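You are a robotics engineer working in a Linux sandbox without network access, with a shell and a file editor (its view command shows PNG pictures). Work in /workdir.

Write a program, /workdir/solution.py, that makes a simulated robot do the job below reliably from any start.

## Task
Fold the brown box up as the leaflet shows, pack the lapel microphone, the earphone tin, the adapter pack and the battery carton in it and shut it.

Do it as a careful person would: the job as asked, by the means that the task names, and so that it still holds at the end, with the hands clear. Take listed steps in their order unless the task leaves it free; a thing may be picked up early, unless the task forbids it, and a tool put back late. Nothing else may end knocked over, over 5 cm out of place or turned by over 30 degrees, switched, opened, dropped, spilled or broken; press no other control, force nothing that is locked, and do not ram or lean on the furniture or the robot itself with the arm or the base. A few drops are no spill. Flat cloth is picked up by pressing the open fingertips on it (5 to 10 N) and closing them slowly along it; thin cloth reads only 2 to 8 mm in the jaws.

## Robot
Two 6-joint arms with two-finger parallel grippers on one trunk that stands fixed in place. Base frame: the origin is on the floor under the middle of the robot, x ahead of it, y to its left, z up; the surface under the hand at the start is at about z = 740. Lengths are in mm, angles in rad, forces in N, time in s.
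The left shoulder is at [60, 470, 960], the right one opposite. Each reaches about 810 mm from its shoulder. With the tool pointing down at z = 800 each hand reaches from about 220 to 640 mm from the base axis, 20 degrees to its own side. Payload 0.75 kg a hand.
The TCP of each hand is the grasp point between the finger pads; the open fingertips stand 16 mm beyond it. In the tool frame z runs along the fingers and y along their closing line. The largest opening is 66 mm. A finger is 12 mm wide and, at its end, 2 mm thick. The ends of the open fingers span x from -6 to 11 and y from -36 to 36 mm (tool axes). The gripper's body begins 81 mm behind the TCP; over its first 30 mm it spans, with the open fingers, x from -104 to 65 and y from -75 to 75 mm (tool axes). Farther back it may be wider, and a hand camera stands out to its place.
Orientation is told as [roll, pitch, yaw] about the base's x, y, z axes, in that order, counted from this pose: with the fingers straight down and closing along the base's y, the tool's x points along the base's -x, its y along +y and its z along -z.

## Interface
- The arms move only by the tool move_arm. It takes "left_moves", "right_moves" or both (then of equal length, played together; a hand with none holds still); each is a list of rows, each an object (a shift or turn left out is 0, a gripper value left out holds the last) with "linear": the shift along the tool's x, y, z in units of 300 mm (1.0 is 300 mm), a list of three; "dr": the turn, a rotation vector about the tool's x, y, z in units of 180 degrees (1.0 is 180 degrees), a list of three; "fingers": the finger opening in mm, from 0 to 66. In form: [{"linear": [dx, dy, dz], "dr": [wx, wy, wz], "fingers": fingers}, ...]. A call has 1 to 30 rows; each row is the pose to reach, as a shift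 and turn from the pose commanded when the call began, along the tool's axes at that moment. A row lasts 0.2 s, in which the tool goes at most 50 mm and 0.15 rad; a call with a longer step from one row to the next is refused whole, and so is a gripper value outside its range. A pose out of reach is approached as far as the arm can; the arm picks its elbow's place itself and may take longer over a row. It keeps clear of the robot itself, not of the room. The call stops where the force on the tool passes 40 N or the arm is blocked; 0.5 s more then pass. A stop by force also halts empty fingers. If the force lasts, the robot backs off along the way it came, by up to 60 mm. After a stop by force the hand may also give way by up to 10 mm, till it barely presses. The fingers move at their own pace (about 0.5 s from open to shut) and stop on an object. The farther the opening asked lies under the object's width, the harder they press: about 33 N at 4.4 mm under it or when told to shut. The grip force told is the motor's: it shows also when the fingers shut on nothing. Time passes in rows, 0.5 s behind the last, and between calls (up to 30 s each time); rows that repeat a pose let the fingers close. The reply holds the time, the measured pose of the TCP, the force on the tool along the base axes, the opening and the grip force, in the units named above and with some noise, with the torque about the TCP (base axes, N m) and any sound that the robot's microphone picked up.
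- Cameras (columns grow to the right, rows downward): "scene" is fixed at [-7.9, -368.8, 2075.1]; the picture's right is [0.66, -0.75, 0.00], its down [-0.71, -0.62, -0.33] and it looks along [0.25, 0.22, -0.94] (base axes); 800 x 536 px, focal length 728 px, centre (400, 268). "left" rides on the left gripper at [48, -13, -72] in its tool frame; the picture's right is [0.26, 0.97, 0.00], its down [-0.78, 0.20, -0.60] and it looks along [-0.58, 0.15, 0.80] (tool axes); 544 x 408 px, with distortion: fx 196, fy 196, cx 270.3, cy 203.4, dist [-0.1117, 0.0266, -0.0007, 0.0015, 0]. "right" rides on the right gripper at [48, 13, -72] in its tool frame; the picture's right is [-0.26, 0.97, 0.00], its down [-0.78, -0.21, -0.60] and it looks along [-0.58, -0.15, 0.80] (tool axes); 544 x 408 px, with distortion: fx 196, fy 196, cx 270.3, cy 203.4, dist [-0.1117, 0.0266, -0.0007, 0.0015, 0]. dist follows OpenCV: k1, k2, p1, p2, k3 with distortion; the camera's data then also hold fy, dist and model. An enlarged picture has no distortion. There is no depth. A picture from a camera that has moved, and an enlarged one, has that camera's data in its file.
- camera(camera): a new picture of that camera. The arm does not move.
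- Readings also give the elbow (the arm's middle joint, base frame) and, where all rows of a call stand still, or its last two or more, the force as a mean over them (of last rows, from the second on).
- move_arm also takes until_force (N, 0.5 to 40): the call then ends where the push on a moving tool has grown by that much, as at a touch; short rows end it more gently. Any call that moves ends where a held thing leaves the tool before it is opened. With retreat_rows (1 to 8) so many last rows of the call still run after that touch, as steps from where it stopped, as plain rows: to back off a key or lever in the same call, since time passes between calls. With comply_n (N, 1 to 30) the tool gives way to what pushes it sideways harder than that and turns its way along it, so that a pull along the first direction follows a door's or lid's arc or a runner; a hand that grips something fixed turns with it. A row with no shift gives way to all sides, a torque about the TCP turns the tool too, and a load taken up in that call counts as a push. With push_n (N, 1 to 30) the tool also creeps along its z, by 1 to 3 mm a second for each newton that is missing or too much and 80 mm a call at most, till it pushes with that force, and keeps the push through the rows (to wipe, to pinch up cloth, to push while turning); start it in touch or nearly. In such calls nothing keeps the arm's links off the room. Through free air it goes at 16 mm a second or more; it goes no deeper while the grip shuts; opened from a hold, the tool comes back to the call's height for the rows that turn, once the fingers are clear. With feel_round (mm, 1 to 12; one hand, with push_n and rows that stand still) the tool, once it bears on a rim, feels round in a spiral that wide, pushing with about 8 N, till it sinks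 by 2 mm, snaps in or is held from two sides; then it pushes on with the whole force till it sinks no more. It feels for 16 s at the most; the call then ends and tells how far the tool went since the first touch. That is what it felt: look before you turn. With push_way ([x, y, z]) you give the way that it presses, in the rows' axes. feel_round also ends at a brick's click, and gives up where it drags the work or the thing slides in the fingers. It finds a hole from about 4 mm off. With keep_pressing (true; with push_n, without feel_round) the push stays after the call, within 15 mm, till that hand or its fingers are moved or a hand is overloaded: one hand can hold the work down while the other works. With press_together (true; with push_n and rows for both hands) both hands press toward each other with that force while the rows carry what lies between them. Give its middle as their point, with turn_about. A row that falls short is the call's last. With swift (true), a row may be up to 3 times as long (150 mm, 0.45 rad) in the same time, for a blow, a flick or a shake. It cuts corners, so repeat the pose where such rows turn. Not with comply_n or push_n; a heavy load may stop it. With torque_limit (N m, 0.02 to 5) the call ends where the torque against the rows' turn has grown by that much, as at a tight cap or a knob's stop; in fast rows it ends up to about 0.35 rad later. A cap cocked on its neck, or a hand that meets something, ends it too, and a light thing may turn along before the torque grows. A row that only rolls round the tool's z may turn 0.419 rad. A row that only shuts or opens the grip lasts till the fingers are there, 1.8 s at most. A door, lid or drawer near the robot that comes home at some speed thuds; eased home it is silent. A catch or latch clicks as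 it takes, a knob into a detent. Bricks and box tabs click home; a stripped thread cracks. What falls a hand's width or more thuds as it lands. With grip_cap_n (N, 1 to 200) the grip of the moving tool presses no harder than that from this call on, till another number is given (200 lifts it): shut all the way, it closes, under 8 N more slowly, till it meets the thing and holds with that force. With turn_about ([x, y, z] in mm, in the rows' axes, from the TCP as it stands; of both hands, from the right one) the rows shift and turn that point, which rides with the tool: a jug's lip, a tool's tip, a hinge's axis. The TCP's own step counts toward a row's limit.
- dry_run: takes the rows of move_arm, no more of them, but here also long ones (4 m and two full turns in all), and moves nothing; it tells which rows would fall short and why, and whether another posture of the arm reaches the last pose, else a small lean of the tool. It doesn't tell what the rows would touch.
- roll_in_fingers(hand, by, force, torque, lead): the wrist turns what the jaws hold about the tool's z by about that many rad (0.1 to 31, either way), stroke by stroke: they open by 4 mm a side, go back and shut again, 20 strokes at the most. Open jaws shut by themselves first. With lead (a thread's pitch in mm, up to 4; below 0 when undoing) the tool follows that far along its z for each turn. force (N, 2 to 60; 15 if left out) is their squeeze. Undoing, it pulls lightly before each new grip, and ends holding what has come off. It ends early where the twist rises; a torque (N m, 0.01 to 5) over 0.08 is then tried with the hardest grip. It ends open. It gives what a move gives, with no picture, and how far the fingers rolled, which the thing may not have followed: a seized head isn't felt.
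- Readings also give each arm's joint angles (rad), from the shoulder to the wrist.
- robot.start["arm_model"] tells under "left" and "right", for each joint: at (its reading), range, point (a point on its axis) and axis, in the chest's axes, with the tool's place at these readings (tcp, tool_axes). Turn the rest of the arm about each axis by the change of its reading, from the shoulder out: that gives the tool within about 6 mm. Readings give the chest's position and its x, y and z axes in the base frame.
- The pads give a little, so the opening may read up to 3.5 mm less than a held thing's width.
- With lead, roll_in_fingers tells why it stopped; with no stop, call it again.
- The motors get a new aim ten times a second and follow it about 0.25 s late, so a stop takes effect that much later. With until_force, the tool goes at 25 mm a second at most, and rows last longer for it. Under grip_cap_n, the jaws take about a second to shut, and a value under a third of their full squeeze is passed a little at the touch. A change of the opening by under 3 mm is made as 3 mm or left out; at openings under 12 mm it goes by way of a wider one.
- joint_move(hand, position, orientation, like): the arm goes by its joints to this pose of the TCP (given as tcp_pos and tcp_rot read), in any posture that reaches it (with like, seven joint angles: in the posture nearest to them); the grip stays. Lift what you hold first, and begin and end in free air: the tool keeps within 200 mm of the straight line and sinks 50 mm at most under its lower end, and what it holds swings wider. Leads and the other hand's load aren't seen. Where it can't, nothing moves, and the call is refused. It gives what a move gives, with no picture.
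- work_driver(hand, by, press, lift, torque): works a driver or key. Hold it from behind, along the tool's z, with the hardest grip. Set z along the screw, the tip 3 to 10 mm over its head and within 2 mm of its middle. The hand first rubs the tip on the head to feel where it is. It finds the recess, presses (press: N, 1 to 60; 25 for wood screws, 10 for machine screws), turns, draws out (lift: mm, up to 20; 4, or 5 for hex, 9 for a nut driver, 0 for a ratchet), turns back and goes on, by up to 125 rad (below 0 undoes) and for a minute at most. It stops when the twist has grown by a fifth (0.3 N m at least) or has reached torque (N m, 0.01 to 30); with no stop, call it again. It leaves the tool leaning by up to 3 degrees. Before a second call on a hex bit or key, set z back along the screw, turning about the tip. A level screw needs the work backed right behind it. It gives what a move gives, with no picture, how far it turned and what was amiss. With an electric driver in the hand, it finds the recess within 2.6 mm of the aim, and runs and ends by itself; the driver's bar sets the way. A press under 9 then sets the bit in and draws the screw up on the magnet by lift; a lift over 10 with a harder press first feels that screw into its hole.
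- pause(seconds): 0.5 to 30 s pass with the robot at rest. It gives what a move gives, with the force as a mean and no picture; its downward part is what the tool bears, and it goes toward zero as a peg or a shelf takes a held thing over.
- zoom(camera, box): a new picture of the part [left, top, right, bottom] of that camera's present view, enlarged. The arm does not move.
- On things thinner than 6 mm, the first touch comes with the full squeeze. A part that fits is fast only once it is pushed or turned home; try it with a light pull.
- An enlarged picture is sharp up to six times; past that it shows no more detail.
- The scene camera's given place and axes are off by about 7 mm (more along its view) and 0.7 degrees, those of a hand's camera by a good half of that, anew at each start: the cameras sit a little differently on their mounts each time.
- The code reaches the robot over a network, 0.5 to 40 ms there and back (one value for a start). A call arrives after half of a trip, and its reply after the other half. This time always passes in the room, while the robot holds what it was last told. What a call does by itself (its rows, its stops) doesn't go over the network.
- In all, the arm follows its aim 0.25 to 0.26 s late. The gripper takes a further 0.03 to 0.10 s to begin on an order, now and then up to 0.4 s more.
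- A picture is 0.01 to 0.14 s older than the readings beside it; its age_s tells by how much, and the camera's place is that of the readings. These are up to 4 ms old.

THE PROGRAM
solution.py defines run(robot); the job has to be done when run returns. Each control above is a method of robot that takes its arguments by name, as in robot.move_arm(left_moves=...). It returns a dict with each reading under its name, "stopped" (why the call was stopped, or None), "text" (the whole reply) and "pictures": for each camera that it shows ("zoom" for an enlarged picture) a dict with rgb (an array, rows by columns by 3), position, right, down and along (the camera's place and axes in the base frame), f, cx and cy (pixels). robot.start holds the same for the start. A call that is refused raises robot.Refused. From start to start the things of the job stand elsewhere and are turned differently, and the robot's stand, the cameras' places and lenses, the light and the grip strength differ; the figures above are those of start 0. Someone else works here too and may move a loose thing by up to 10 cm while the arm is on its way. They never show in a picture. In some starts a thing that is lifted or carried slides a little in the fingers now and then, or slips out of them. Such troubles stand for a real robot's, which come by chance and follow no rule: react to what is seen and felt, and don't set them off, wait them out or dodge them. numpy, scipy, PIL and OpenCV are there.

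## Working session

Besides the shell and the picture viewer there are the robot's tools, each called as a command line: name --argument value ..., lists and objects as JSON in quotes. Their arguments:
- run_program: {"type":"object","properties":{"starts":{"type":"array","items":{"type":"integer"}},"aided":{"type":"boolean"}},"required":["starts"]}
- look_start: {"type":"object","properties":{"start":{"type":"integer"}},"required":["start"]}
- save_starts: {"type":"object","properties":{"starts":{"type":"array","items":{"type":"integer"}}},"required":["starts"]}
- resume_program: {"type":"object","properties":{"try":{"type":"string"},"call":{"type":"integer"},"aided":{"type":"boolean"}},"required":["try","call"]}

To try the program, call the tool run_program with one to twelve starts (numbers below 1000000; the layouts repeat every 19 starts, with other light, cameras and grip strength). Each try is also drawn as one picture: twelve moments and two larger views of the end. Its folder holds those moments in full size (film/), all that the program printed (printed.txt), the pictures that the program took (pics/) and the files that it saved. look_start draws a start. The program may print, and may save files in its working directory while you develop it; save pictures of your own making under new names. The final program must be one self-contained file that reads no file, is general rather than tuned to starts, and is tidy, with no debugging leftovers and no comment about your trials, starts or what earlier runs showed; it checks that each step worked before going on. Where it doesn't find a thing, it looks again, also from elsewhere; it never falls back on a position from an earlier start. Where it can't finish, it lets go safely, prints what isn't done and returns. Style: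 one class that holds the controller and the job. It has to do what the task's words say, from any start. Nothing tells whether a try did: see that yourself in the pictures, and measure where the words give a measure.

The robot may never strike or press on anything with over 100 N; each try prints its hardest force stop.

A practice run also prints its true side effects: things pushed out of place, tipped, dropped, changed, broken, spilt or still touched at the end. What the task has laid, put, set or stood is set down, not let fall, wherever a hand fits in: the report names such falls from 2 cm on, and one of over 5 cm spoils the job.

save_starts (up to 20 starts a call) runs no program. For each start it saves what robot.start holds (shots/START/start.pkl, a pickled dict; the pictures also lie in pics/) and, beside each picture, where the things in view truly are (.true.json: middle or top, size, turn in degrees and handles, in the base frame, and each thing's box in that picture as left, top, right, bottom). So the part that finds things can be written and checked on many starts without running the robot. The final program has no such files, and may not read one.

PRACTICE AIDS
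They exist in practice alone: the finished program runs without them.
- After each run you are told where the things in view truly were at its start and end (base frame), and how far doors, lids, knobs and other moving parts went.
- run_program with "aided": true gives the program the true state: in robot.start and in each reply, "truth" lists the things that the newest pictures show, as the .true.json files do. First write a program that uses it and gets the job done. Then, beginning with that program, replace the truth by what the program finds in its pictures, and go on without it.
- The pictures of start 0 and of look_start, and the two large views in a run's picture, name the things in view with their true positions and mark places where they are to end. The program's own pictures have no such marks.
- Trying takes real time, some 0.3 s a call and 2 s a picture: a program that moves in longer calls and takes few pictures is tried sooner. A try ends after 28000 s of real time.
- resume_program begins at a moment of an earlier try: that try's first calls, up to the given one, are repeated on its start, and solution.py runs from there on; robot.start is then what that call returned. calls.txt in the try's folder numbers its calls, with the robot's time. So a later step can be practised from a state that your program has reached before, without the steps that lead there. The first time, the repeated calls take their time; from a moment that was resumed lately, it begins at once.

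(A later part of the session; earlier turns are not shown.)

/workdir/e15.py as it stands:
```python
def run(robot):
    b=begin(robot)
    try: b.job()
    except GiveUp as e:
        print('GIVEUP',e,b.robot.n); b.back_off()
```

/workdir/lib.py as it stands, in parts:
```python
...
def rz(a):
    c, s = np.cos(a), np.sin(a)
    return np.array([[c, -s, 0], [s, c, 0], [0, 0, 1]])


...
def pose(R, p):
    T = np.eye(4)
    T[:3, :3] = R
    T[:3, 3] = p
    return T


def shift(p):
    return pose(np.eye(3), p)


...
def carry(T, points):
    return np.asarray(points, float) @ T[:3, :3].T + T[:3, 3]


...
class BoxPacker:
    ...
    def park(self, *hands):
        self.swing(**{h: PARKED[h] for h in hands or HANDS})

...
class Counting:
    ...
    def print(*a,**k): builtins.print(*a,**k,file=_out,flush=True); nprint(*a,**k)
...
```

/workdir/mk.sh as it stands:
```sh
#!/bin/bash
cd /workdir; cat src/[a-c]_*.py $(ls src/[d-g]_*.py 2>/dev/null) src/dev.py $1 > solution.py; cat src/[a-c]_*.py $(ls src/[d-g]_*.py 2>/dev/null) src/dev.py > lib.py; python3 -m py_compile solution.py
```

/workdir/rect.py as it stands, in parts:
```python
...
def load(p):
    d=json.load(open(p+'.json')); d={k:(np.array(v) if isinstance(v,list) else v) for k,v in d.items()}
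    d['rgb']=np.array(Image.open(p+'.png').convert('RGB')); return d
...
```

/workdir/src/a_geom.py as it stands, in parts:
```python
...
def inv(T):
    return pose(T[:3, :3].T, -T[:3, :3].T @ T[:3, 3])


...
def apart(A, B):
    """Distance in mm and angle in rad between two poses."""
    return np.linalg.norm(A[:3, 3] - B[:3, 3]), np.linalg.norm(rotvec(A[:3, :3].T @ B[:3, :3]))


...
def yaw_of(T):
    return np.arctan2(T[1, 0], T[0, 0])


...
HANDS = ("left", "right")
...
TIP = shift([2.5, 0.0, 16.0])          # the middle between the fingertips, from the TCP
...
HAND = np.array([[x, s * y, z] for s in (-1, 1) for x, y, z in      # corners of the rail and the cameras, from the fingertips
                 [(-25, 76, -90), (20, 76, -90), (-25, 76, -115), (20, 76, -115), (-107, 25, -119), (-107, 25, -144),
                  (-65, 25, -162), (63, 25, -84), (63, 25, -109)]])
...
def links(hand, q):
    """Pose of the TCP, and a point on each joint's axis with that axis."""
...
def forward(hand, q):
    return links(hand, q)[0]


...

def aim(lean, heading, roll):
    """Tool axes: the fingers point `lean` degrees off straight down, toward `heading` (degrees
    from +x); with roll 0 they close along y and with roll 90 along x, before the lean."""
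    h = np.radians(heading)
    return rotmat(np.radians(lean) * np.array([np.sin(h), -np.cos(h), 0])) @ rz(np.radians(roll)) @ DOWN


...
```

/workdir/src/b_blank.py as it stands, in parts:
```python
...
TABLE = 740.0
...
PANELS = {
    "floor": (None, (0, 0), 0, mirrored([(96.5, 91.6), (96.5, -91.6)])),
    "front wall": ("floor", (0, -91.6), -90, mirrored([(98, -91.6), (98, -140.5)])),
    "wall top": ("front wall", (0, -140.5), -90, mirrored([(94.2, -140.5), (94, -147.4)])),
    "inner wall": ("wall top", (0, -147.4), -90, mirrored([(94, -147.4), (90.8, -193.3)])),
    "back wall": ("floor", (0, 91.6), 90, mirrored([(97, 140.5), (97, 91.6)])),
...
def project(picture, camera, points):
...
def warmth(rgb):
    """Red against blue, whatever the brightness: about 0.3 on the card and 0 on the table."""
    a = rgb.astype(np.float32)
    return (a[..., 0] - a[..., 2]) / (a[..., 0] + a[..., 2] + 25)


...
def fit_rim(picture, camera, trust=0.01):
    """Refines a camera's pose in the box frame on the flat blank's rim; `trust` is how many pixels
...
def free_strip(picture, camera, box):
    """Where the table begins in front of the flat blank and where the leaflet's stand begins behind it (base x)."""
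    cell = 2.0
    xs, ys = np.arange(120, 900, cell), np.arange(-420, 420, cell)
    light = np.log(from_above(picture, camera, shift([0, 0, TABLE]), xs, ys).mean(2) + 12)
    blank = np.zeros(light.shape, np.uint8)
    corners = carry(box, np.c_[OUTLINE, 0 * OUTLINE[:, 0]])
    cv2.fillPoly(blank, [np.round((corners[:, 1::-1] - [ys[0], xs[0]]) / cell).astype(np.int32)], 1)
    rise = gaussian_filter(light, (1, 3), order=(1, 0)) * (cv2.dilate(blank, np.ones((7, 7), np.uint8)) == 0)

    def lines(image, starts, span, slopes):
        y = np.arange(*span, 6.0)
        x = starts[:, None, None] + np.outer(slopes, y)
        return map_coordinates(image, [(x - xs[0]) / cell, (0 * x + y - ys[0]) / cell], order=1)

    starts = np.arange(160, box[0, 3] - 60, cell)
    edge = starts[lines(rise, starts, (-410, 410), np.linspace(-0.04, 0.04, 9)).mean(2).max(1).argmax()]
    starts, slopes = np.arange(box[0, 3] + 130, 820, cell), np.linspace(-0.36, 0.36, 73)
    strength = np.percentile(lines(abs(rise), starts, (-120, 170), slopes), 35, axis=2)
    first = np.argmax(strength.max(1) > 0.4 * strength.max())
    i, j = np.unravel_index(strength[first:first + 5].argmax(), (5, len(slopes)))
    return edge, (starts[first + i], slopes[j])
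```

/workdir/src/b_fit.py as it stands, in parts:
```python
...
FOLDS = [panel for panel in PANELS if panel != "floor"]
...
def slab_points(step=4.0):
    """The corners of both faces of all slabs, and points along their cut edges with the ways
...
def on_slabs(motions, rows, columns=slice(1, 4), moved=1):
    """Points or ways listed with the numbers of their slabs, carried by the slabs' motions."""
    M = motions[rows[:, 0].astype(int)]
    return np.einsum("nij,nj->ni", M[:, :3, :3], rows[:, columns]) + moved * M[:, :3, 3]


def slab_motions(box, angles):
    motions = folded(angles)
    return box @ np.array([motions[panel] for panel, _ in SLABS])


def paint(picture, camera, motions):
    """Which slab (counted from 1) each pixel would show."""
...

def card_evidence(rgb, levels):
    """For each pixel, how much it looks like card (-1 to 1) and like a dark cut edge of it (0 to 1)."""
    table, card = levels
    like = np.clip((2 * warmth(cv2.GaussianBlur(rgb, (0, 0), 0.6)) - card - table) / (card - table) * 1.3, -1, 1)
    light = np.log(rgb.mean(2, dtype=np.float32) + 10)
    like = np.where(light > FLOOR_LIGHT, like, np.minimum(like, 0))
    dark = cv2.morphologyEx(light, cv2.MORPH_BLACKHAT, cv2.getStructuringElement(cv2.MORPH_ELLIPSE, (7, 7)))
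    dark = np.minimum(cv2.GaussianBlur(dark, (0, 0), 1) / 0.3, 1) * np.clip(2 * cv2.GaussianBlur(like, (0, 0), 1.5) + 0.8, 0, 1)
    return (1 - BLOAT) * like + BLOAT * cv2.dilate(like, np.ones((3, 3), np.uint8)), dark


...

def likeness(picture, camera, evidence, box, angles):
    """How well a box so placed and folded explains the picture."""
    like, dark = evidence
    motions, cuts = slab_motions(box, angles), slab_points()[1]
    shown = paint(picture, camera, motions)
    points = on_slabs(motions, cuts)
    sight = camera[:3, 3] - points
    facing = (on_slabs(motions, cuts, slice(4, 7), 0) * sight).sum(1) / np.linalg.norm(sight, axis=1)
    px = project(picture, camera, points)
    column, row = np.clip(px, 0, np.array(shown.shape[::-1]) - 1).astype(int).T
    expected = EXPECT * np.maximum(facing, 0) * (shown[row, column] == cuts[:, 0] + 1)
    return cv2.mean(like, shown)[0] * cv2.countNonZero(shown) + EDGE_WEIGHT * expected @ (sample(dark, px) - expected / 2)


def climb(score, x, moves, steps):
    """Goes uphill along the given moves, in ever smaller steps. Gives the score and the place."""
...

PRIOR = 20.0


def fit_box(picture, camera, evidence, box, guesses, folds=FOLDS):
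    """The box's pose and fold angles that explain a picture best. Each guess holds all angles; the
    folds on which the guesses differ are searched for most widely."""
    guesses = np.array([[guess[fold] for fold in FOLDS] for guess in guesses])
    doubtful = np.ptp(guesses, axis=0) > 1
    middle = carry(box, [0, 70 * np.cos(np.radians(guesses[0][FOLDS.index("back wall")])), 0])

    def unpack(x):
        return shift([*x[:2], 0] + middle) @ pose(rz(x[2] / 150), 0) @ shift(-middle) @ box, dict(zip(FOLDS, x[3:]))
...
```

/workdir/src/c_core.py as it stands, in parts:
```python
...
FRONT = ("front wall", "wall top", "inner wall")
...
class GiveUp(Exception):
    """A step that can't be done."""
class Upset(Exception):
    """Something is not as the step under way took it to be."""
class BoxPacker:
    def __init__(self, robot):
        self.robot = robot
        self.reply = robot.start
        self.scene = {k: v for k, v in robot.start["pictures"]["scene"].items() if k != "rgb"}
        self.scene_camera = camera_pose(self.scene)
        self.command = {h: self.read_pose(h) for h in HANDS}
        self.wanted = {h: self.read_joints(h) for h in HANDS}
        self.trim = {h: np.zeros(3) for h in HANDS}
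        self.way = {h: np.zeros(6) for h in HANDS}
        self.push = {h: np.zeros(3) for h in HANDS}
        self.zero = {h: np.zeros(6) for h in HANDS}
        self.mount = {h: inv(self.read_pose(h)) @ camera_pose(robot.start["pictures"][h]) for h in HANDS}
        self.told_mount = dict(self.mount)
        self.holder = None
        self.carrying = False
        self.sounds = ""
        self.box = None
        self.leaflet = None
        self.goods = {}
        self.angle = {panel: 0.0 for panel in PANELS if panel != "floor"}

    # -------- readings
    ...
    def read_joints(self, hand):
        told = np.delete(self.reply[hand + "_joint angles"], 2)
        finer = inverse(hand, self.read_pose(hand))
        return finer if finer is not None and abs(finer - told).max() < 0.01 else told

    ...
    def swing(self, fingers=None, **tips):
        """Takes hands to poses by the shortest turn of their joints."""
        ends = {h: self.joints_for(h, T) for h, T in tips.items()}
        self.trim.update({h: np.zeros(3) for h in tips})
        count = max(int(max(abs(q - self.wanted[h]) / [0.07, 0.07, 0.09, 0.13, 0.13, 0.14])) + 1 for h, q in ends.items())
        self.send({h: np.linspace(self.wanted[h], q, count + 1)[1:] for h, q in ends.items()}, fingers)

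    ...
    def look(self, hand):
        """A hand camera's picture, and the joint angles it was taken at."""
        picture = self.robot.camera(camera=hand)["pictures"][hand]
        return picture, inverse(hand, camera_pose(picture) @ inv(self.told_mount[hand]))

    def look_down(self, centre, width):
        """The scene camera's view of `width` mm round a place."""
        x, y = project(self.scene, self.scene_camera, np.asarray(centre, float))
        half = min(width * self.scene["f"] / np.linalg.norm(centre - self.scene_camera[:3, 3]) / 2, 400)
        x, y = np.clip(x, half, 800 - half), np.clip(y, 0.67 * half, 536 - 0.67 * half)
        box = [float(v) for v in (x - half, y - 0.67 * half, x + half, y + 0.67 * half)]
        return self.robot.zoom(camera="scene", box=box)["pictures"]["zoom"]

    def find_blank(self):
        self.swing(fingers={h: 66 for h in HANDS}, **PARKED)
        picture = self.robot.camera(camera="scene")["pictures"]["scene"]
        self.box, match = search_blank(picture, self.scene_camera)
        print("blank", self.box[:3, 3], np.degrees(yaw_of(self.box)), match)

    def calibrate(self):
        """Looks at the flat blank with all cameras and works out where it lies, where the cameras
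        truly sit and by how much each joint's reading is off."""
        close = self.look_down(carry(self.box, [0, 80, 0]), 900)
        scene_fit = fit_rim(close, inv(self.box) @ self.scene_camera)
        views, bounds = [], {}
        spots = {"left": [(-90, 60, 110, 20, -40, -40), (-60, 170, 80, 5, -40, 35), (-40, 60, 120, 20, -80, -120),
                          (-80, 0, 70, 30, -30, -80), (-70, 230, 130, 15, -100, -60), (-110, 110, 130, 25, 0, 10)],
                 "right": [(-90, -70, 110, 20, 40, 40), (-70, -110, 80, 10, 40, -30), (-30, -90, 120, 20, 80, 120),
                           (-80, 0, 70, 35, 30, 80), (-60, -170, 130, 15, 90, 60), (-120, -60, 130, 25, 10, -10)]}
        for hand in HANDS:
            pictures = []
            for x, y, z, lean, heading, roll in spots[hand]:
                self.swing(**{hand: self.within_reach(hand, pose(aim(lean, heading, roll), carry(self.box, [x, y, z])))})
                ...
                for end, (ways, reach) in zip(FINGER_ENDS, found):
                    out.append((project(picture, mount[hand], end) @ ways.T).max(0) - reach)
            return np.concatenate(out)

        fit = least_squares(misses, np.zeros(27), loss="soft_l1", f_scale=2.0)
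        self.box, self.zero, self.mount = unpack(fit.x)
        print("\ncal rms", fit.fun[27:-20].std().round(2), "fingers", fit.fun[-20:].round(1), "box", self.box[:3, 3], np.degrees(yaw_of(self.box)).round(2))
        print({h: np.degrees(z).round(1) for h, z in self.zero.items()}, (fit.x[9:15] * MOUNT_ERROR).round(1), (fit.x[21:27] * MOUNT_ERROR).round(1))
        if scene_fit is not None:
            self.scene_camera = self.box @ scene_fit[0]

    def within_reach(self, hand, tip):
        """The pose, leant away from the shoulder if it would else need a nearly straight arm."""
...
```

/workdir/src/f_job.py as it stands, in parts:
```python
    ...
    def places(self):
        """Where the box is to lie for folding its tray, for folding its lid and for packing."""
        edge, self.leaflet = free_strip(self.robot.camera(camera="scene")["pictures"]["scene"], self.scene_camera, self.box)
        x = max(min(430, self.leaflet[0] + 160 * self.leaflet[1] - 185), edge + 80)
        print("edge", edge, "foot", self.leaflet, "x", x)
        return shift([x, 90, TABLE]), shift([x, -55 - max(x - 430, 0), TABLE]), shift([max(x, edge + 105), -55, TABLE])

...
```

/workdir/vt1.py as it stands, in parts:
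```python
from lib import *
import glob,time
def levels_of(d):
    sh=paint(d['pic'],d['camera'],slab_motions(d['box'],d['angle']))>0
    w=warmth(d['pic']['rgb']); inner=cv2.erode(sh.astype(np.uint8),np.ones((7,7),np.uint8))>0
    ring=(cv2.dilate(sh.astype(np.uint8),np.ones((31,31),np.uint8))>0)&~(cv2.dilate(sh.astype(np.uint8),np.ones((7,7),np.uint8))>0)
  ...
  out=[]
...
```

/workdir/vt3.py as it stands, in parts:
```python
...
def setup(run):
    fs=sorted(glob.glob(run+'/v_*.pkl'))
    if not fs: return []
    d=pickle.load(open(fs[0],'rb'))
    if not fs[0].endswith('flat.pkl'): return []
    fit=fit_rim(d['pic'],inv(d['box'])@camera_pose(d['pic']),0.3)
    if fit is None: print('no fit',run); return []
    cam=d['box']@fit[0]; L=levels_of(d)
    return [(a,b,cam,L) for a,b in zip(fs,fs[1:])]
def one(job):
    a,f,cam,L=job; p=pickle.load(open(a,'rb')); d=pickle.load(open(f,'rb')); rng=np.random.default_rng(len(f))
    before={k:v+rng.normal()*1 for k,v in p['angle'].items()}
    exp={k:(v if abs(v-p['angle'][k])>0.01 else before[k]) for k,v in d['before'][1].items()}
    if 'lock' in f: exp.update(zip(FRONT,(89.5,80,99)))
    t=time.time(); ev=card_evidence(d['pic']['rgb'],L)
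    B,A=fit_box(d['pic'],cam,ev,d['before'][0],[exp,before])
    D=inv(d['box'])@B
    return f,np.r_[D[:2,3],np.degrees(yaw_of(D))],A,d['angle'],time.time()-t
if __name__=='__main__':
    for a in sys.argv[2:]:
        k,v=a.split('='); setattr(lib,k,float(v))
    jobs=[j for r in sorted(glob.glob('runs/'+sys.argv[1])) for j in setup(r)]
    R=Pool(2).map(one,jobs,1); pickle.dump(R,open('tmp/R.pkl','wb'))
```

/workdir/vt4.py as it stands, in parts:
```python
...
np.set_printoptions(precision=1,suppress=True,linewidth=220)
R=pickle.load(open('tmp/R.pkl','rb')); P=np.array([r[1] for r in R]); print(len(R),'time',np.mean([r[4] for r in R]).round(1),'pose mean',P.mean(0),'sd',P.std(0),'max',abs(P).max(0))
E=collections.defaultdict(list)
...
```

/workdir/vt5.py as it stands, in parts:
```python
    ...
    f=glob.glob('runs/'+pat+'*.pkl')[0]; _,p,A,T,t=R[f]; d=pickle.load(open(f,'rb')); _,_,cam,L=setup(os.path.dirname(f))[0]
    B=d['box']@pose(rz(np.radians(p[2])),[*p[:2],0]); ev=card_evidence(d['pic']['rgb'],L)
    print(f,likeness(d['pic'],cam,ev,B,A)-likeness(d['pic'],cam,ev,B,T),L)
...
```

View /workdir/tmp/a.png

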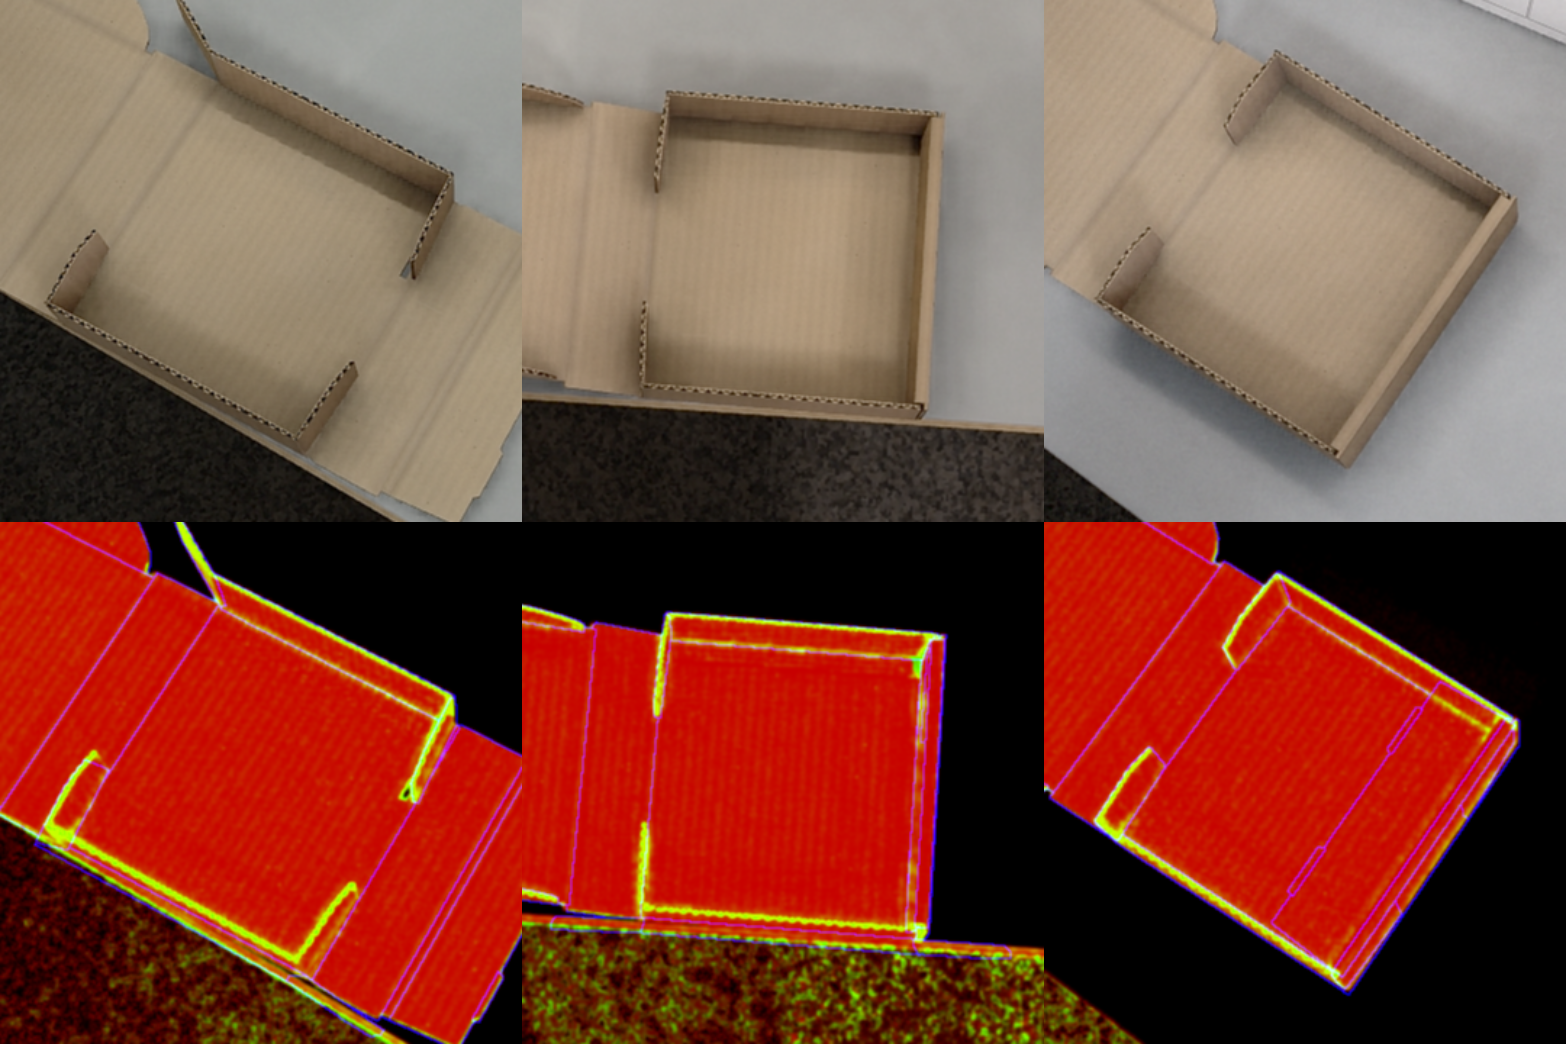

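```bash
cd /workdir && python3 - <<'P'
s=open('src/b_blank.py').read()
s=s.replace('''    """Where the table begins in front of the flat blank and where the leaflet's stand begins behind it (base x)."""''','''    """The table's edge in front of the flat blank and the foot of the leaflet's stand behind it, each as x at y = 0 and a slope."""''')
s=s.replace('''    starts = np.arange(160, box[0, 3] - 60, cell)
    edge = starts[lines(rise, starts, (-410, 410), np.linspace(-0.04, 0.04, 9)).mean(2).max(1).argmax()]
''','''    starts, slopes = np.arange(160, box[0, 3] - 60, cell), np.linspace(-0.06, 0.06, 25)
    i, j = divmod(lines(rise, starts, (-410, 410), slopes).mean(2).argmax(), len(slopes))
    edge = starts[i], slopes[j]
''')
open('src/b_blank.py','w').write(s)
s=open('src/f_job.py').read()
s=s.replace("edge + 80)","edge[0] + 80)").replace("edge + 105)","edge[0] + 105)")
open('src/f_job.py','w').write(s)
s=open('src/b_fit.py').read()
a=s.index('def card_evidence'); b=s.index('def likeness')
s=s[:a]+'''def covered(picture, camera, *shapes):
    """The pixels that convex shapes, each given by points in the room, would cover."""
    mask = np.zeros(picture["rgb"].shape[:2], np.uint8)
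    for points in shapes:
        cv2.fillConvexPoly(mask, cv2.convexHull(np.round(project(picture, camera, np.asarray(points, float))).astype(np.int32)), 1)
    return mask > 0


def card_evidence(rgb, levels, brown, hidden):
    """For each pixel, how much it looks like card (-1 to 1) and like a dark cut edge of it (0 to 1).
    `levels` are the warmth of table and card; `brown` marks where other things may look like card."""
    table, card = levels
    warm = (2 * warmth(cv2.GaussianBlur(rgb, (0, 0), 0.6)) - card - table) / (card - table)
    light = np.log(rgb.mean(2, dtype=np.float32) + 10)
    like = np.where((light < 3.2) | (warm > 4), np.minimum(warm, 0), 1.3 * warm).clip(-1, 1)
    dark = cv2.morphologyEx(light, cv2.MORPH_BLACKHAT, cv2.getStructuringElement(cv2.MORPH_ELLIPSE, (7, 7)))
    dark = np.minimum(cv2.GaussianBlur(dark, (0, 0), 1) / 0.3, 1) * np.clip(2 * cv2.GaussianBlur(like, (0, 0), 1.5) + 0.8, 0, 1)
    like = (1 - BLOAT) * like + BLOAT * cv2.dilate(like, np.ones((3, 3), np.uint8))
    return np.where(hidden, 0, np.where(brown, np.minimum(like, -0.05), like)), np.where(hidden, 0.2, dark)


BLOAT, EDGE_WEIGHT, EXPECT = 0.4, 25.0, 0.7


'''+s[b:]
a=s.index('def fit_box')
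s=s[:a]+'''def fit_box(picture, camera, evidence, box, guesses, loose):
    """The box's pose and fold angles that explain a picture best. Each guess holds all angles, and
    only the `loose` ones may change; those on which the guesses differ are searched for most widely."""
    known, guesses = guesses[0], np.array([[0, 0, 0] + [guess[fold] for fold in loose] for guess in guesses])
    doubtful = np.ptp(guesses, axis=0) > 1
    middle = carry(box, [0, 70 * np.cos(np.radians(known["back wall"])), 0])

    def unpack(x):
        return shift([*x[:2], 0] + middle) @ pose(rz(x[2] / 150), 0) @ shift(-middle) @ box, {**known, **dict(zip(loose, x[3:]))}

    def score(x):
        surprise = np.log1p(((x - guesses) / np.where(doubtful, 8, 3))[:, 3:] ** 2).sum(1).min()
        return likeness(picture, camera, evidence, *unpack(x)) - PRIOR * surprise

    def best(results):
        return max(results, key=lambda result: result[0])[1]

    placing = list(np.eye(3 + len(loose))[:3])
    bends = [{fold: 0.35 if fold in ("back wall", "lid") else 1} for fold in loose]
    bends += [{"back wall": 1, "lid": -1.2}, {"front wall": 1, "wall top": -1}, {"front wall": 1, "wall top": -2}, {"wall top": 2, "inner wall": -2.2}]
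    bending = [np.r_[0, 0, 0, [bend.get(fold, 0) for fold in loose]] for bend in bends if set(bend) <= set(loose)]
    starts = [climb(score, guess, placing, (16, 4, 1)) for guess in guesses]
    x = best(starts)
    if doubtful.any():
        tries = np.tile([x, guesses[0]], (50 * min(doubtful.sum(), 3) ** 2, 1))
        tries[:, doubtful] = np.random.default_rng(0).uniform(guesses.min(0) - 12, guesses.max(0) + 12, tries.shape)[:, doubtful]
        tries = [start for _, start in starts] + sorted(tries, key=score)[-3:]
        x = best(climb(score, start, placing + [bend for bend in bending if bend[doubtful].any()], (4, 1.5)) for start in tries)
    for _ in range(2):
        for i, fold in enumerate(loose):
            tries = np.tile(x, (64, 1))
            tries[1:, 3 + i] = np.linspace(-60 if "ear" in fold else -4, 120, 63)
            x = max(tries, key=score)
        x = climb(score, x, placing + bending, (2, 1, 0.4))[1]
    return unpack(x)


def misfit(picture, camera, evidence, box, angles):
    """The share of a box's outline along which the picture shows no card inside or card outside."""
    shown = paint(picture, camera, slab_motions(box, angles))
    solid, near, far = (shown > 0).astype(np.uint8), np.ones((7, 7), np.uint8), np.ones((15, 15), np.uint8)
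    inside = (cv2.erode(solid, near) > cv2.erode(solid, far)) & (shown != 1)
    outside = cv2.dilate(solid, far) > cv2.dilate(solid, near)
    return ((evidence[0][inside] < -0.5).sum() + (evidence[0][outside] > 0.5).sum()) / (outside.sum() + 1) if outside.any() else 1.0
'''
open('src/b_fit.py','w').write(s)
s=open('vt3.py').read()
s=s.replace("L=levels_of(d)\n","L=levels_of(d)\n    n=run.split('start')[1]; S=pickle.load(open(f'shots/{n}/start.pkl','rb'))['pictures']['scene']; L=(L,free_strip(S,cam,d['box']))\n")
s=s.replace('''    t=time.time(); ev=card_evidence(d['pic']['rgb'],L)
    B,A=fit_box(d['pic'],cam,ev,d['before'][0],[exp,before])
''','''    G=[exp,before]
    if 'shut' in f: G=[{**before,'back wall':88,'lid':93,'flap':87},before,{**before,'back wall':50,'lid':44,'flap':68}]
    loose=FOLDS
    if p['angle']['inner wall']>80:
        loose=[k for k in FOLDS if k not in FRONT and 'side' not in k and 'front ear' not in k]
        for g in G: g.update({k:p['angle'][k] for k in FOLDS if k not in loose})
    t=time.time(); ev=evid(d,cam,L)
    B,A=fit_box(d['pic'],cam,ev,d['before'][0],G,loose); mf=misfit(d['pic'],cam,ev,B,A)
''').replace("time.time()-t\n","(time.time()-t,mf)\n")
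s=s.replace("def one(job):","""def evid(d,cam,L,hidden=False):
    L,(edge,foot)=L
    band=lambda line,a,b:[(line[0]+line[1]*y+o,y,TABLE) for y in (-700,700) for o in (a,b)]
    return card_evidence(d['pic']['rgb'],L,covered(d['pic'],cam,band(edge,-12,12),band(foot,0,400)),hidden)
def one(job):""")
open('vt3.py','w').write(s)
s=open('vt4.py').read()
s=s.replace("np.mean([r[4] for r in R]).round(1)","np.mean([r[4][0] for r in R]).round(1),'misfit',np.sort([r[4][1]*100 for r in R])[-5:]")
open('vt4.py','w').write(s)
s=open('vt5.py').read()
s=s.replace("card_evidence(d['pic']['rgb'],L)","evid(d,cam,L)")
open('vt5.py','w').write(s)
P
./mk.sh e15.py && time python3 vt3.py '0[45][278]*' && python3 vt4.py 7
```

```text
210 time 1.8 misfit [ 0.   5.3  6.5  6.8 12.1] pose mean [-0.1  0.5 -0. ] sd [0.6 0.9 0.2] max [2.6 7.2 0.6]
front wall      flat n108   0.2± 1.4 max   5 |                                  up n 97   0.0± 0.4 max   2 |
wall top        flat n100   0.7± 1.4 max  12 | low n 13  -0.3± 1.3 max   2 | up n 92  -0.4± 1.8 max  14 |
inner wall      flat n 27   1.0± 2.1 max   9 | low n 92   0.4± 2.2 max   9 | up n 86   0.2± 1.5 max  14 |
back wall       flat n183   0.0± 1.2 max   3 | low n  6   1.9± 2.5 max   6 | up n 21   0.4± 0.9 max   2 |
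lid             flat n201  -0.3± 1.3 max   7 |                                  up n  9   0.5± 4.0 max  10 |
flap            flat n151  -0.1± 1.2 max   5 | low n 24   1.3± 2.7 max  12 | up n 30  -0.5± 2.9 max  14 |
near side       flat n 36   1.5± 2.1 max   7 | low n 28  -0.6± 1.3 max   4 | up n141  -0.1± 0.5 max   2 |
near front ear  flat n 64   1.5± 1.2 max   5 |                                  up n 55   0.0± 1.1 max   3 |
near back ear   flat n 64   0.7± 1.5 max   5 |                                  up n141  -0.0± 1.0 max   7 |
near wing       flat n136   1.0± 2.1 max   8 | low n 33  -0.5± 2.2 max   7 | up n 36  -0.3± 0.7 max   2 |
far side        flat n 52   0.5± 1.4 max   6 | low n 19   0.3± 2.9 max   6 | up n134   0.0± 0.4 max   3 |
far front ear   flat n 72  -0.1± 0.8 max   2 |                                  up n 47   0.4± 0.9 max   2 |
far back ear    flat n 71  -0.6± 1.0 max   3 |                                  up n134  -0.0± 0.6 max   2 |
far wing        flat n145   0.1± 0.9 max   3 | low n 18   0.7± 3.0 max  10 | up n 42   0.2± 0.7 max   2 |
047_start0/v_490_lift_the_far_wing [-0.8  1.6 -0.5] {far wing: (28, 18)}
047_start12/v_221_fold_the_far_side [ 0.6 -1.5  0.2] {wall top: (13, 1), near wing: (8, 0)}
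047_start12/v_402_raise_the_front_wall [ 0.1  2.  -0.2] {inner wall: (14, 6)}
047_start12/v_961_shut_the_lid [ 0.1  7.2 -0. ] {wall top: (81, 95), inner wall: (98, 84), lid: (45, 55), flap: (77, 92)}
048_start2/v_198_lift_the_near_side [-0.3 -0.6  0.2] {near wing: (8, 0)}
048_start3/v_138_lift_the_near_side [-1.6 -1.1  0.2] {inner wall: (14, 5)}
048_start3/v_403_lock_the_front_wall [-2.6  0.4 -0.2] {}
048_start3/v_490_lift_the_far_wing [-1.3  2.  -0.4] {near wing: (10, 17)}
048_start3/v_550_lift_the_flap [-0.7  1.4  0.1] {flap: (26, 14)}
048_start3/v_678_lift_the_lid [-1.3  1.7  0.5] {lid: (-9, -1)}
048_start5/v_207_fold_the_near_side [-0.7 -1.3  0.3] {near wing: (7, 0)}
052_start1/v_186_lift_the_front_edge [-0.2 -1.  -0.1] {inner wall: (9, 1)}
052_start2/v_125_lift_the_near_side [-0.6 -0.2  0.2] {near wing: (8, 0)}
052_start2/v_298_fold_the_near_side [-0.4 -0.2  0.1] {near wing: (8, 0)}
052_start2/v_460_raise_the_front_wall [ 0.1  0.3 -0.1] {wall top: (48, 56)}
052_start4/v_093_lift_the_front_edge [-0.9 -0.6 -0.1] {near side: (8, 0)}
real	3m11.422s
user	6m14.846s
sys	0m0.632s
```

```bash
cd /workdir && python3 - <<'P'
s=open('vt3.py').read()
s=s.replace("    t=time.time(); ev=","""    if 'fold_the' in f and 'side' in f:
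        e='near' if 'near' in f else 'far'; exp.update({e+' front ear':-38,e+' back ear':-38})
    if 'lift_the_front' in f: exp.update({'inner wall':7})
    for g in G:
        for k in g:
            if abs(p['angle'][k])<2 and abs(exp[k]-before[k])<0.01 and not ('shut' in f and k=='lid'): g[k]=0
    loose=[k for k in loose if any(abs(g[k])>1.5 for g in G)]
    t=time.time(); ev=""")
s=s.replace("for j in setup(r)]","for j in setup(r) if os.environ.get('ONLY','') in j[1]]")
open('vt3.py','w').write(s)
P
for b in 0.2 0.5 0.8; do ONLY=lift python3 vt3.py '0[45][2378]*' BLOAT=$b && python3 vt4.py | grep -E "time|low" | cut -c1-16,49-82 | tr -s ' ' | tr '\n' ' '; echo; done
```

```text
84 time 1.0 misfan [-0. 0.3 0. ] sd [0.5 0.5 0. wall top ow n 3 0.4± 0.6 max 1 | up n  inner wall ow n 49 0.4± 1.7 max 7 | up n  back wall ow n 6 -1.5± 0.9 max 2 |  flap ow n 9 0.4± 5.0 max 11 | up n  near side ow n 37 -0.3± 1.2 max 5 | up n  near wing ow n 30 -0.2± 1.7 max 6 | up n  far side ow n 20 -2.5± 3.1 max 11 | up n  far wing ow n 18 -0.6± 2.7 max 7 | up n  
84 time 1.0 misfan [-0. 0.3 0. ] sd [0.4 0.5 0. wall top ow n 3 -0.7± 1.7 max 3 | up n  inner wall ow n 49 0.5± 2.0 max 7 | up n  back wall ow n 6 -0.6± 0.8 max 2 |  flap ow n 9 1.2± 4.1 max 8 | up n  near side ow n 37 -0.4± 1.1 max 5 | up n  near wing ow n 30 -0.8± 1.7 max 6 | up n  far side ow n 20 0.7± 3.1 max 9 | up n  far wing ow n 18 0.7± 3.3 max 11 | up n  
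84 time 1.0 misfan [0. 0.2 0.1] sd [0.5 0.5 0.1]  wall top ow n 3 -1.4± 0.9 max 2 | up n  inner wall ow n 49 0.4± 2.2 max 8 | up n  back wall ow n 6 -0.7± 1.2 max 2 |  flap ow n 9 2.6± 2.5 max 8 | up n  near side ow n 37 -1.2± 1.4 max 6 | up n  near wing ow n 30 -1.2± 1.8 max 6 | up n  far side ow n 20 3.1± 3.8 max 13 | up n  far wing ow n 18 1.1± 3.4 max 11 | up n  
```

```bash
cd /workdir && python3 - <<'P'
s=open('src/b_fit.py').read()
a=s.index('def card_evidence'); b=s.index('def likeness')
s=s[:a]+'''def card_evidence(rgb, table, hidden):
    """For each pixel, how much it looks like card (-1 to 1) and like a dark cut edge of it (0 to 1).
    `table` marks where nothing else is brown; `hidden` marks what the arms cover."""
    warm, light = warmth(cv2.GaussianBlur(rgb, (0, 0), 0.6)), np.log(rgb.mean(2, dtype=np.float32) + 10)
    warm = (warm - np.percentile(warm[table & ~hidden & (light > 4)], 25)) / 0.1 - 1
    like = np.where((light < 3.2) | (warm > 4), np.minimum(warm, 0), 1.3 * warm).clip(-1, 1)
    dark = cv2.morphologyEx(light, cv2.MORPH_BLACKHAT, cv2.getStructuringElement(cv2.MORPH_ELLIPSE, (7, 7)))
    dark = np.minimum(cv2.GaussianBlur(dark, (0, 0), 1) / 0.3, 1) * np.clip(2 * cv2.GaussianBlur(like, (0, 0), 1.5) + 0.8, 0, 1)
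    like = 0.55 * like + 0.45 * cv2.dilate(like, np.ones((3, 3), np.uint8))      # painted slabs come out half a pixel too wide
    return np.where(hidden, 0, np.where(table, like, np.minimum(like, -0.05))), np.where(hidden, 0.2, dark)


'''+s[b:]
s=s.replace("EXPECT * np","0.7 * np").replace("EDGE_WEIGHT *","25 *").replace("PRIOR = 20.0\n\n\n","").replace("PRIOR *","20 *")
a=s.index('def covered'); b=s.index('def card_evidence')
s=s[:a]+'''def covered(picture, camera, shapes):
    """The pixels that convex shapes, each given by points in the room, would cover."""
    mask = np.zeros(picture["rgb"].shape[:2], np.uint8)
    for points in shapes:
        px = project(picture, camera, np.asarray(points, float)).clip(-9999, 9999)
        cv2.fillConvexPoly(mask, cv2.convexHull(np.round(px).astype(np.int32)), 1)
    return mask > 0


def on_table(picture, camera):
    """For each pixel, the x and y at which its ray meets the table's plane."""
    rows, columns = np.indices(picture["rgb"].shape[:2], np.float32) + 0.5
    rays = np.dstack([(columns - picture["cx"]) / picture["f"], (rows - picture["cy"]) / picture.get("fy", picture["f"])])
    if "dist" in picture:
        rays = cv2.undistortPoints(rays.reshape(-1, 1, 2), np.eye(3), np.array(picture["dist"])).reshape(rays.shape)
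    rays = rays @ camera[:3, :2].T + camera[:3, 2]
    return np.moveaxis(camera[:2, 3] + rays[..., :2] * (camera[2, 3] - TABLE) / np.maximum(-rays[..., 2:], 1e-3), 2, 0)


'''+s[b:]
open('src/b_fit.py','w').write(s)

s=open('src/a_geom.py').read()
s=s.replace('''def aim(lean''','''def arm_shapes(hand, q):
    """Convex shapes, as lists of points, that hold the upper arm, the forearm and the hand."""
    T, (shoulder, _, elbow, wrist, *_), _ = links(hand, q)
    cube = 45 * (np.indices((2, 2, 2)).reshape(3, -1).T * 2 - 1)
    gripper = carry(T @ TIP, np.r_[1.1 * HAND, cube / [3, 1, 9]])
    return [np.r_[shoulder + 1.5 * cube, elbow + cube], np.r_[elbow + cube, wrist + cube], np.r_[wrist + cube, gripper]]


def aim(lean''')
open('src/a_geom.py','w').write(s)

s=open('src/c_core.py').read()
a=s.index('    def look_down'); b=s.index('    def find_blank')
s=s[:a]+'''    def look_down(self, points, margin):
        """The scene camera's enlarged view of some points and of `margin` mm round them."""
        px = project(self.scene, self.scene_camera, points)
        size = np.array(self.scene["rgb"].shape[1::-1])
        half = np.ptp(px, axis=0) / 2 + margin * self.scene["f"] / np.linalg.norm(points[0] - self.scene_camera[:3, 3])
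        half = size * min((half / size).max(), 0.5)
        middle = np.clip((px.min(0) + px.max(0)) / 2, half, size - half)
        return self.robot.zoom(camera="scene", box=np.r_[middle - half, middle + half].tolist())["pictures"]["zoom"]

    def box_corners(self, angles=None):
        return on_slabs(slab_motions(self.box, angles or self.angle), slab_points()[0])

    def evidence(self, picture, camera):
        """What in a picture speaks for card. The table's edge and the leaflet's drawings are brown as well."""
        x, y = on_table(picture, camera)
        table = (abs(x - self.table_edge[0] - self.table_edge[1] * y) > 12) & (x < self.leaflet[0] + self.leaflet[1] * y)
        arms = [shape for h in HANDS for shape in arm_shapes(h, self.read_joints(h) + self.zero[h])]
        return card_evidence(picture["rgb"], table, covered(picture, camera, arms if camera is self.scene_camera else []))

    def check_box(self):
        """Makes sure that the box is still where it was last seen."""
        picture = self.look_down(self.box_corners(), 40)
        box, _ = fit_box(picture, self.scene_camera, self.evidence(picture, self.scene_camera), self.box, [self.angle], [])
        self.check_note(picture, box)
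        if np.greater(apart(box, self.box), (8, 0.07)).any():
            raise Upset("the box has moved")

    def see(self, *outcomes):
        """Finds the box's pose and fold angles anew. They may be as last seen, as the step since
        then meant them to be, or as in another of its possible outcomes."""
        guesses = [dict(self.angle), self.seen] + [{**self.angle, **outcome} for outcome in outcomes]
        loose = [fold for fold in FOLDS if fold not in self.locked and any(abs(guess[fold]) > 1.5 for guess in guesses)]
        results = []
        for margin, folds in ((50, loose), (50, loose), (200, loose), (50, FOLDS), (None, FOLDS)):
            if margin:
                picture, camera = self.look_down(np.concatenate([self.box_corners(guess) for guess in guesses]), margin), self.scene_camera
            else:
                picture, camera = self.look_from("right", carry(self.box, [0, 30, 0]), 300)
                self.park()
            evidence = self.evidence(picture, camera)
            box, angle = fit_box(picture, camera, evidence, self.box, guesses, folds)
            results.append((misfit(picture, camera, evidence, box, angle), box, angle))
            self.see_note(picture, camera, guesses, *results[-1])
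            steady, self.box = apart(box, self.box)[0] < 40, box
            if steady and results[-1][0] < 0.04:
                break
        wrong, self.box, self.seen = min(results[::-1], key=lambda result: round(result[0] / 0.04 - 0.5))
        self.angle.update(self.seen)
        if wrong > 0.25:
            raise GiveUp("making out the box")

    def look_from(self, hand, place, height):
        """A hand camera's picture of a place from above, and the camera's pose."""
        self.swing(fingers={hand: 66}, **{hand: self.within_reach(hand, pose(aim(10, 0, 0), place + [-60, 0, height]))})
        return self.look_now(hand)

    def look_now(self, hand):
        picture, q = self.look(hand)
        return picture, forward(hand, q + self.zero[hand]) @ self.mount[hand]

'''+s[b:]
s=s.replace('''self.scene = {k: v for k, v in robot.start["pictures"]["scene"].items() if k != "rgb"}''','''self.scene = robot.start["pictures"]["scene"]''')
s=s.replace('''        self.leaflet = None
''','''        self.table_edge = self.leaflet = None
''').replace('''        self.angle = {panel: 0.0 for panel in PANELS if panel != "floor"}
''','''        self.angle = dict.fromkeys(FOLDS, 0.0)
        self.seen = dict(self.angle)
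        self.locked = ()
''')
s=s.replace('''        close = self.look_down(carry(self.box, [0, 80, 0]), 900)
        scene_fit = fit_rim(close, inv(self.box) @ self.scene_camera)
''','''        close = self.look_down(self.box_corners(), 50)
''').replace('''        if scene_fit is not None:
            self.scene_camera = self.box @ scene_fit[0]
''','''        scene_fit = fit_rim(close, inv(self.box) @ self.scene_camera, 0.3)
        if scene_fit is not None:
            self.scene_camera = self.box @ scene_fit[0]
''')
open('src/c_core.py','w').write(s)
s=open('vt3.py').read()
a=s.index('def evid'); b=s.index('def one')
s=s[:a]+'''def evid(d,cam,L):
    b=BoxPacker.__new__(BoxPacker); b.table_edge,b.leaflet=L[1]; b.scene_camera=cam; b.read_joints=lambda h:d['joints'][h]; b.zero={h:0 for h in HANDS}
    return b.evidence(d['pic'],cam)
'''+s[b:]
open('vt3.py','w').write(s)
P
cat > vt6.py <<'P'
from vt3 import *
out=[];E=[]
for run in sorted(glob.glob('runs/0[45][238]*')):
    J=setup(run)
    if not J: continue
    _,_,cam,L=J[0]
    for f in sorted(glob.glob(run+'/c_*.pkl')):
        d=pickle.load(open(f,'rb')); t=time.time(); ev=evid(d,cam,L); rng=np.random.default_rng(len(E))
        B,A=fit_box(d['pic'],cam,ev,d['before'][0],[d['before'][1]],[]); D=inv(d['box'])@B; t=time.time()-t
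        a=rng.uniform(0,7); far=d['box']@pose(rz(rng.uniform(-.3,.3)),[100*np.cos(a),100*np.sin(a),0])
        B2,A=fit_box(d['pic'],cam,ev,far,[d['before'][1]],[])
        E.append([*D[:2,3],np.degrees(yaw_of(D)),t,apart(B2,B)[0],100*misfit(d['pic'],cam,ev,B,A)])
        if len(E)%25==3: out.append(np.where((ev[0]==0)[...,None],d['pic']['rgb'][...,::-1]//2+np.uint8([0,0,90]),d['pic']['rgb'][...,::-1])[::2,::2])
E=np.array(E); print(len(E),E.mean(0),E.std(0),abs(E).max(0),(E[:,4]>3).sum())
cv2.imwrite('tmp/a.png',np.hstack(out[:4]))
P
./mk.sh e15.py && python3 vt6.py
```

```text
75 [-0.03  0.18  0.03  0.11  2.16  0.  ] [ 0.5   0.33  0.1   0.03 15.95  0.03] [  1.62   1.05   0.29   0.23 139.33   0.22] 1
```

View /workdir/tmp/a.png

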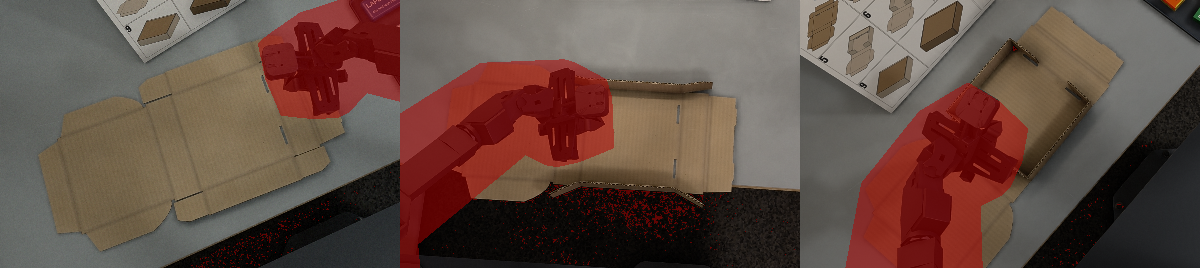

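```bash
cd /workdir && python3 - <<'P'
import glob,pickle,cv2,numpy as np
fs=sorted(glob.glob('runs/*/h_*.pkl')); print([f[5:] for f in fs])
D=[pickle.load(open(f,'rb')) for f in fs]
print(D[0]['truth'][0]); print({k:v for k,v in D[0]['hand'].items() if k!='rgb'})
ims=[D[i]['hand']['rgb'][...,::-1] for i in (0,5,10,15,6,8)]
cv2.imwrite('tmp/a.png',np.vstack([np.hstack(ims[:3]),np.hstack(ims[3:])]))
P
```

```text
['048_start3/h_701.pkl', '048_start3/h_721.pkl', '048_start3/h_739.pkl', '048_start3/h_760.pkl', '048_start5/h_773.pkl', '048_start5/h_793.pkl', '048_start5/h_814.pkl', '048_start5/h_833.pkl', '052_start2/h_809.pkl', '052_start2/h_830.pkl', '052_start2/h_849.pkl', '052_start2/h_870.pkl', '052_start4/h_850.pkl', '052_start4/h_871.pkl', '052_start4/h_887.pkl', '052_start4/h_908.pkl']
{'name': 'lapel microphone', 'centre': [630.0, -289.0, 754.0], 'size': [82.0, 46.0, 21.0], 'yaw': -85.0, 'tilt': 0, 'foot_top_z': [744.0, 765.0]}
{'position': array([ 542.6, -356. ,  888.3]), 'right': array([-0.9868,  0.1389,  0.084 ]), 'down': array([0.1457, 0.5302, 0.8353]), 'along': array([ 0.0715,  0.8365, -0.5434]), 'f': 196.0, 'cx': 270.3, 'cy': 203.4, 'fy': 196.0, 'dist': array([-0.1117,  0.0266, -0.0007,  0.0015,  0.    ]), 'model': 'radial', 'age_s': 0.135}
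```

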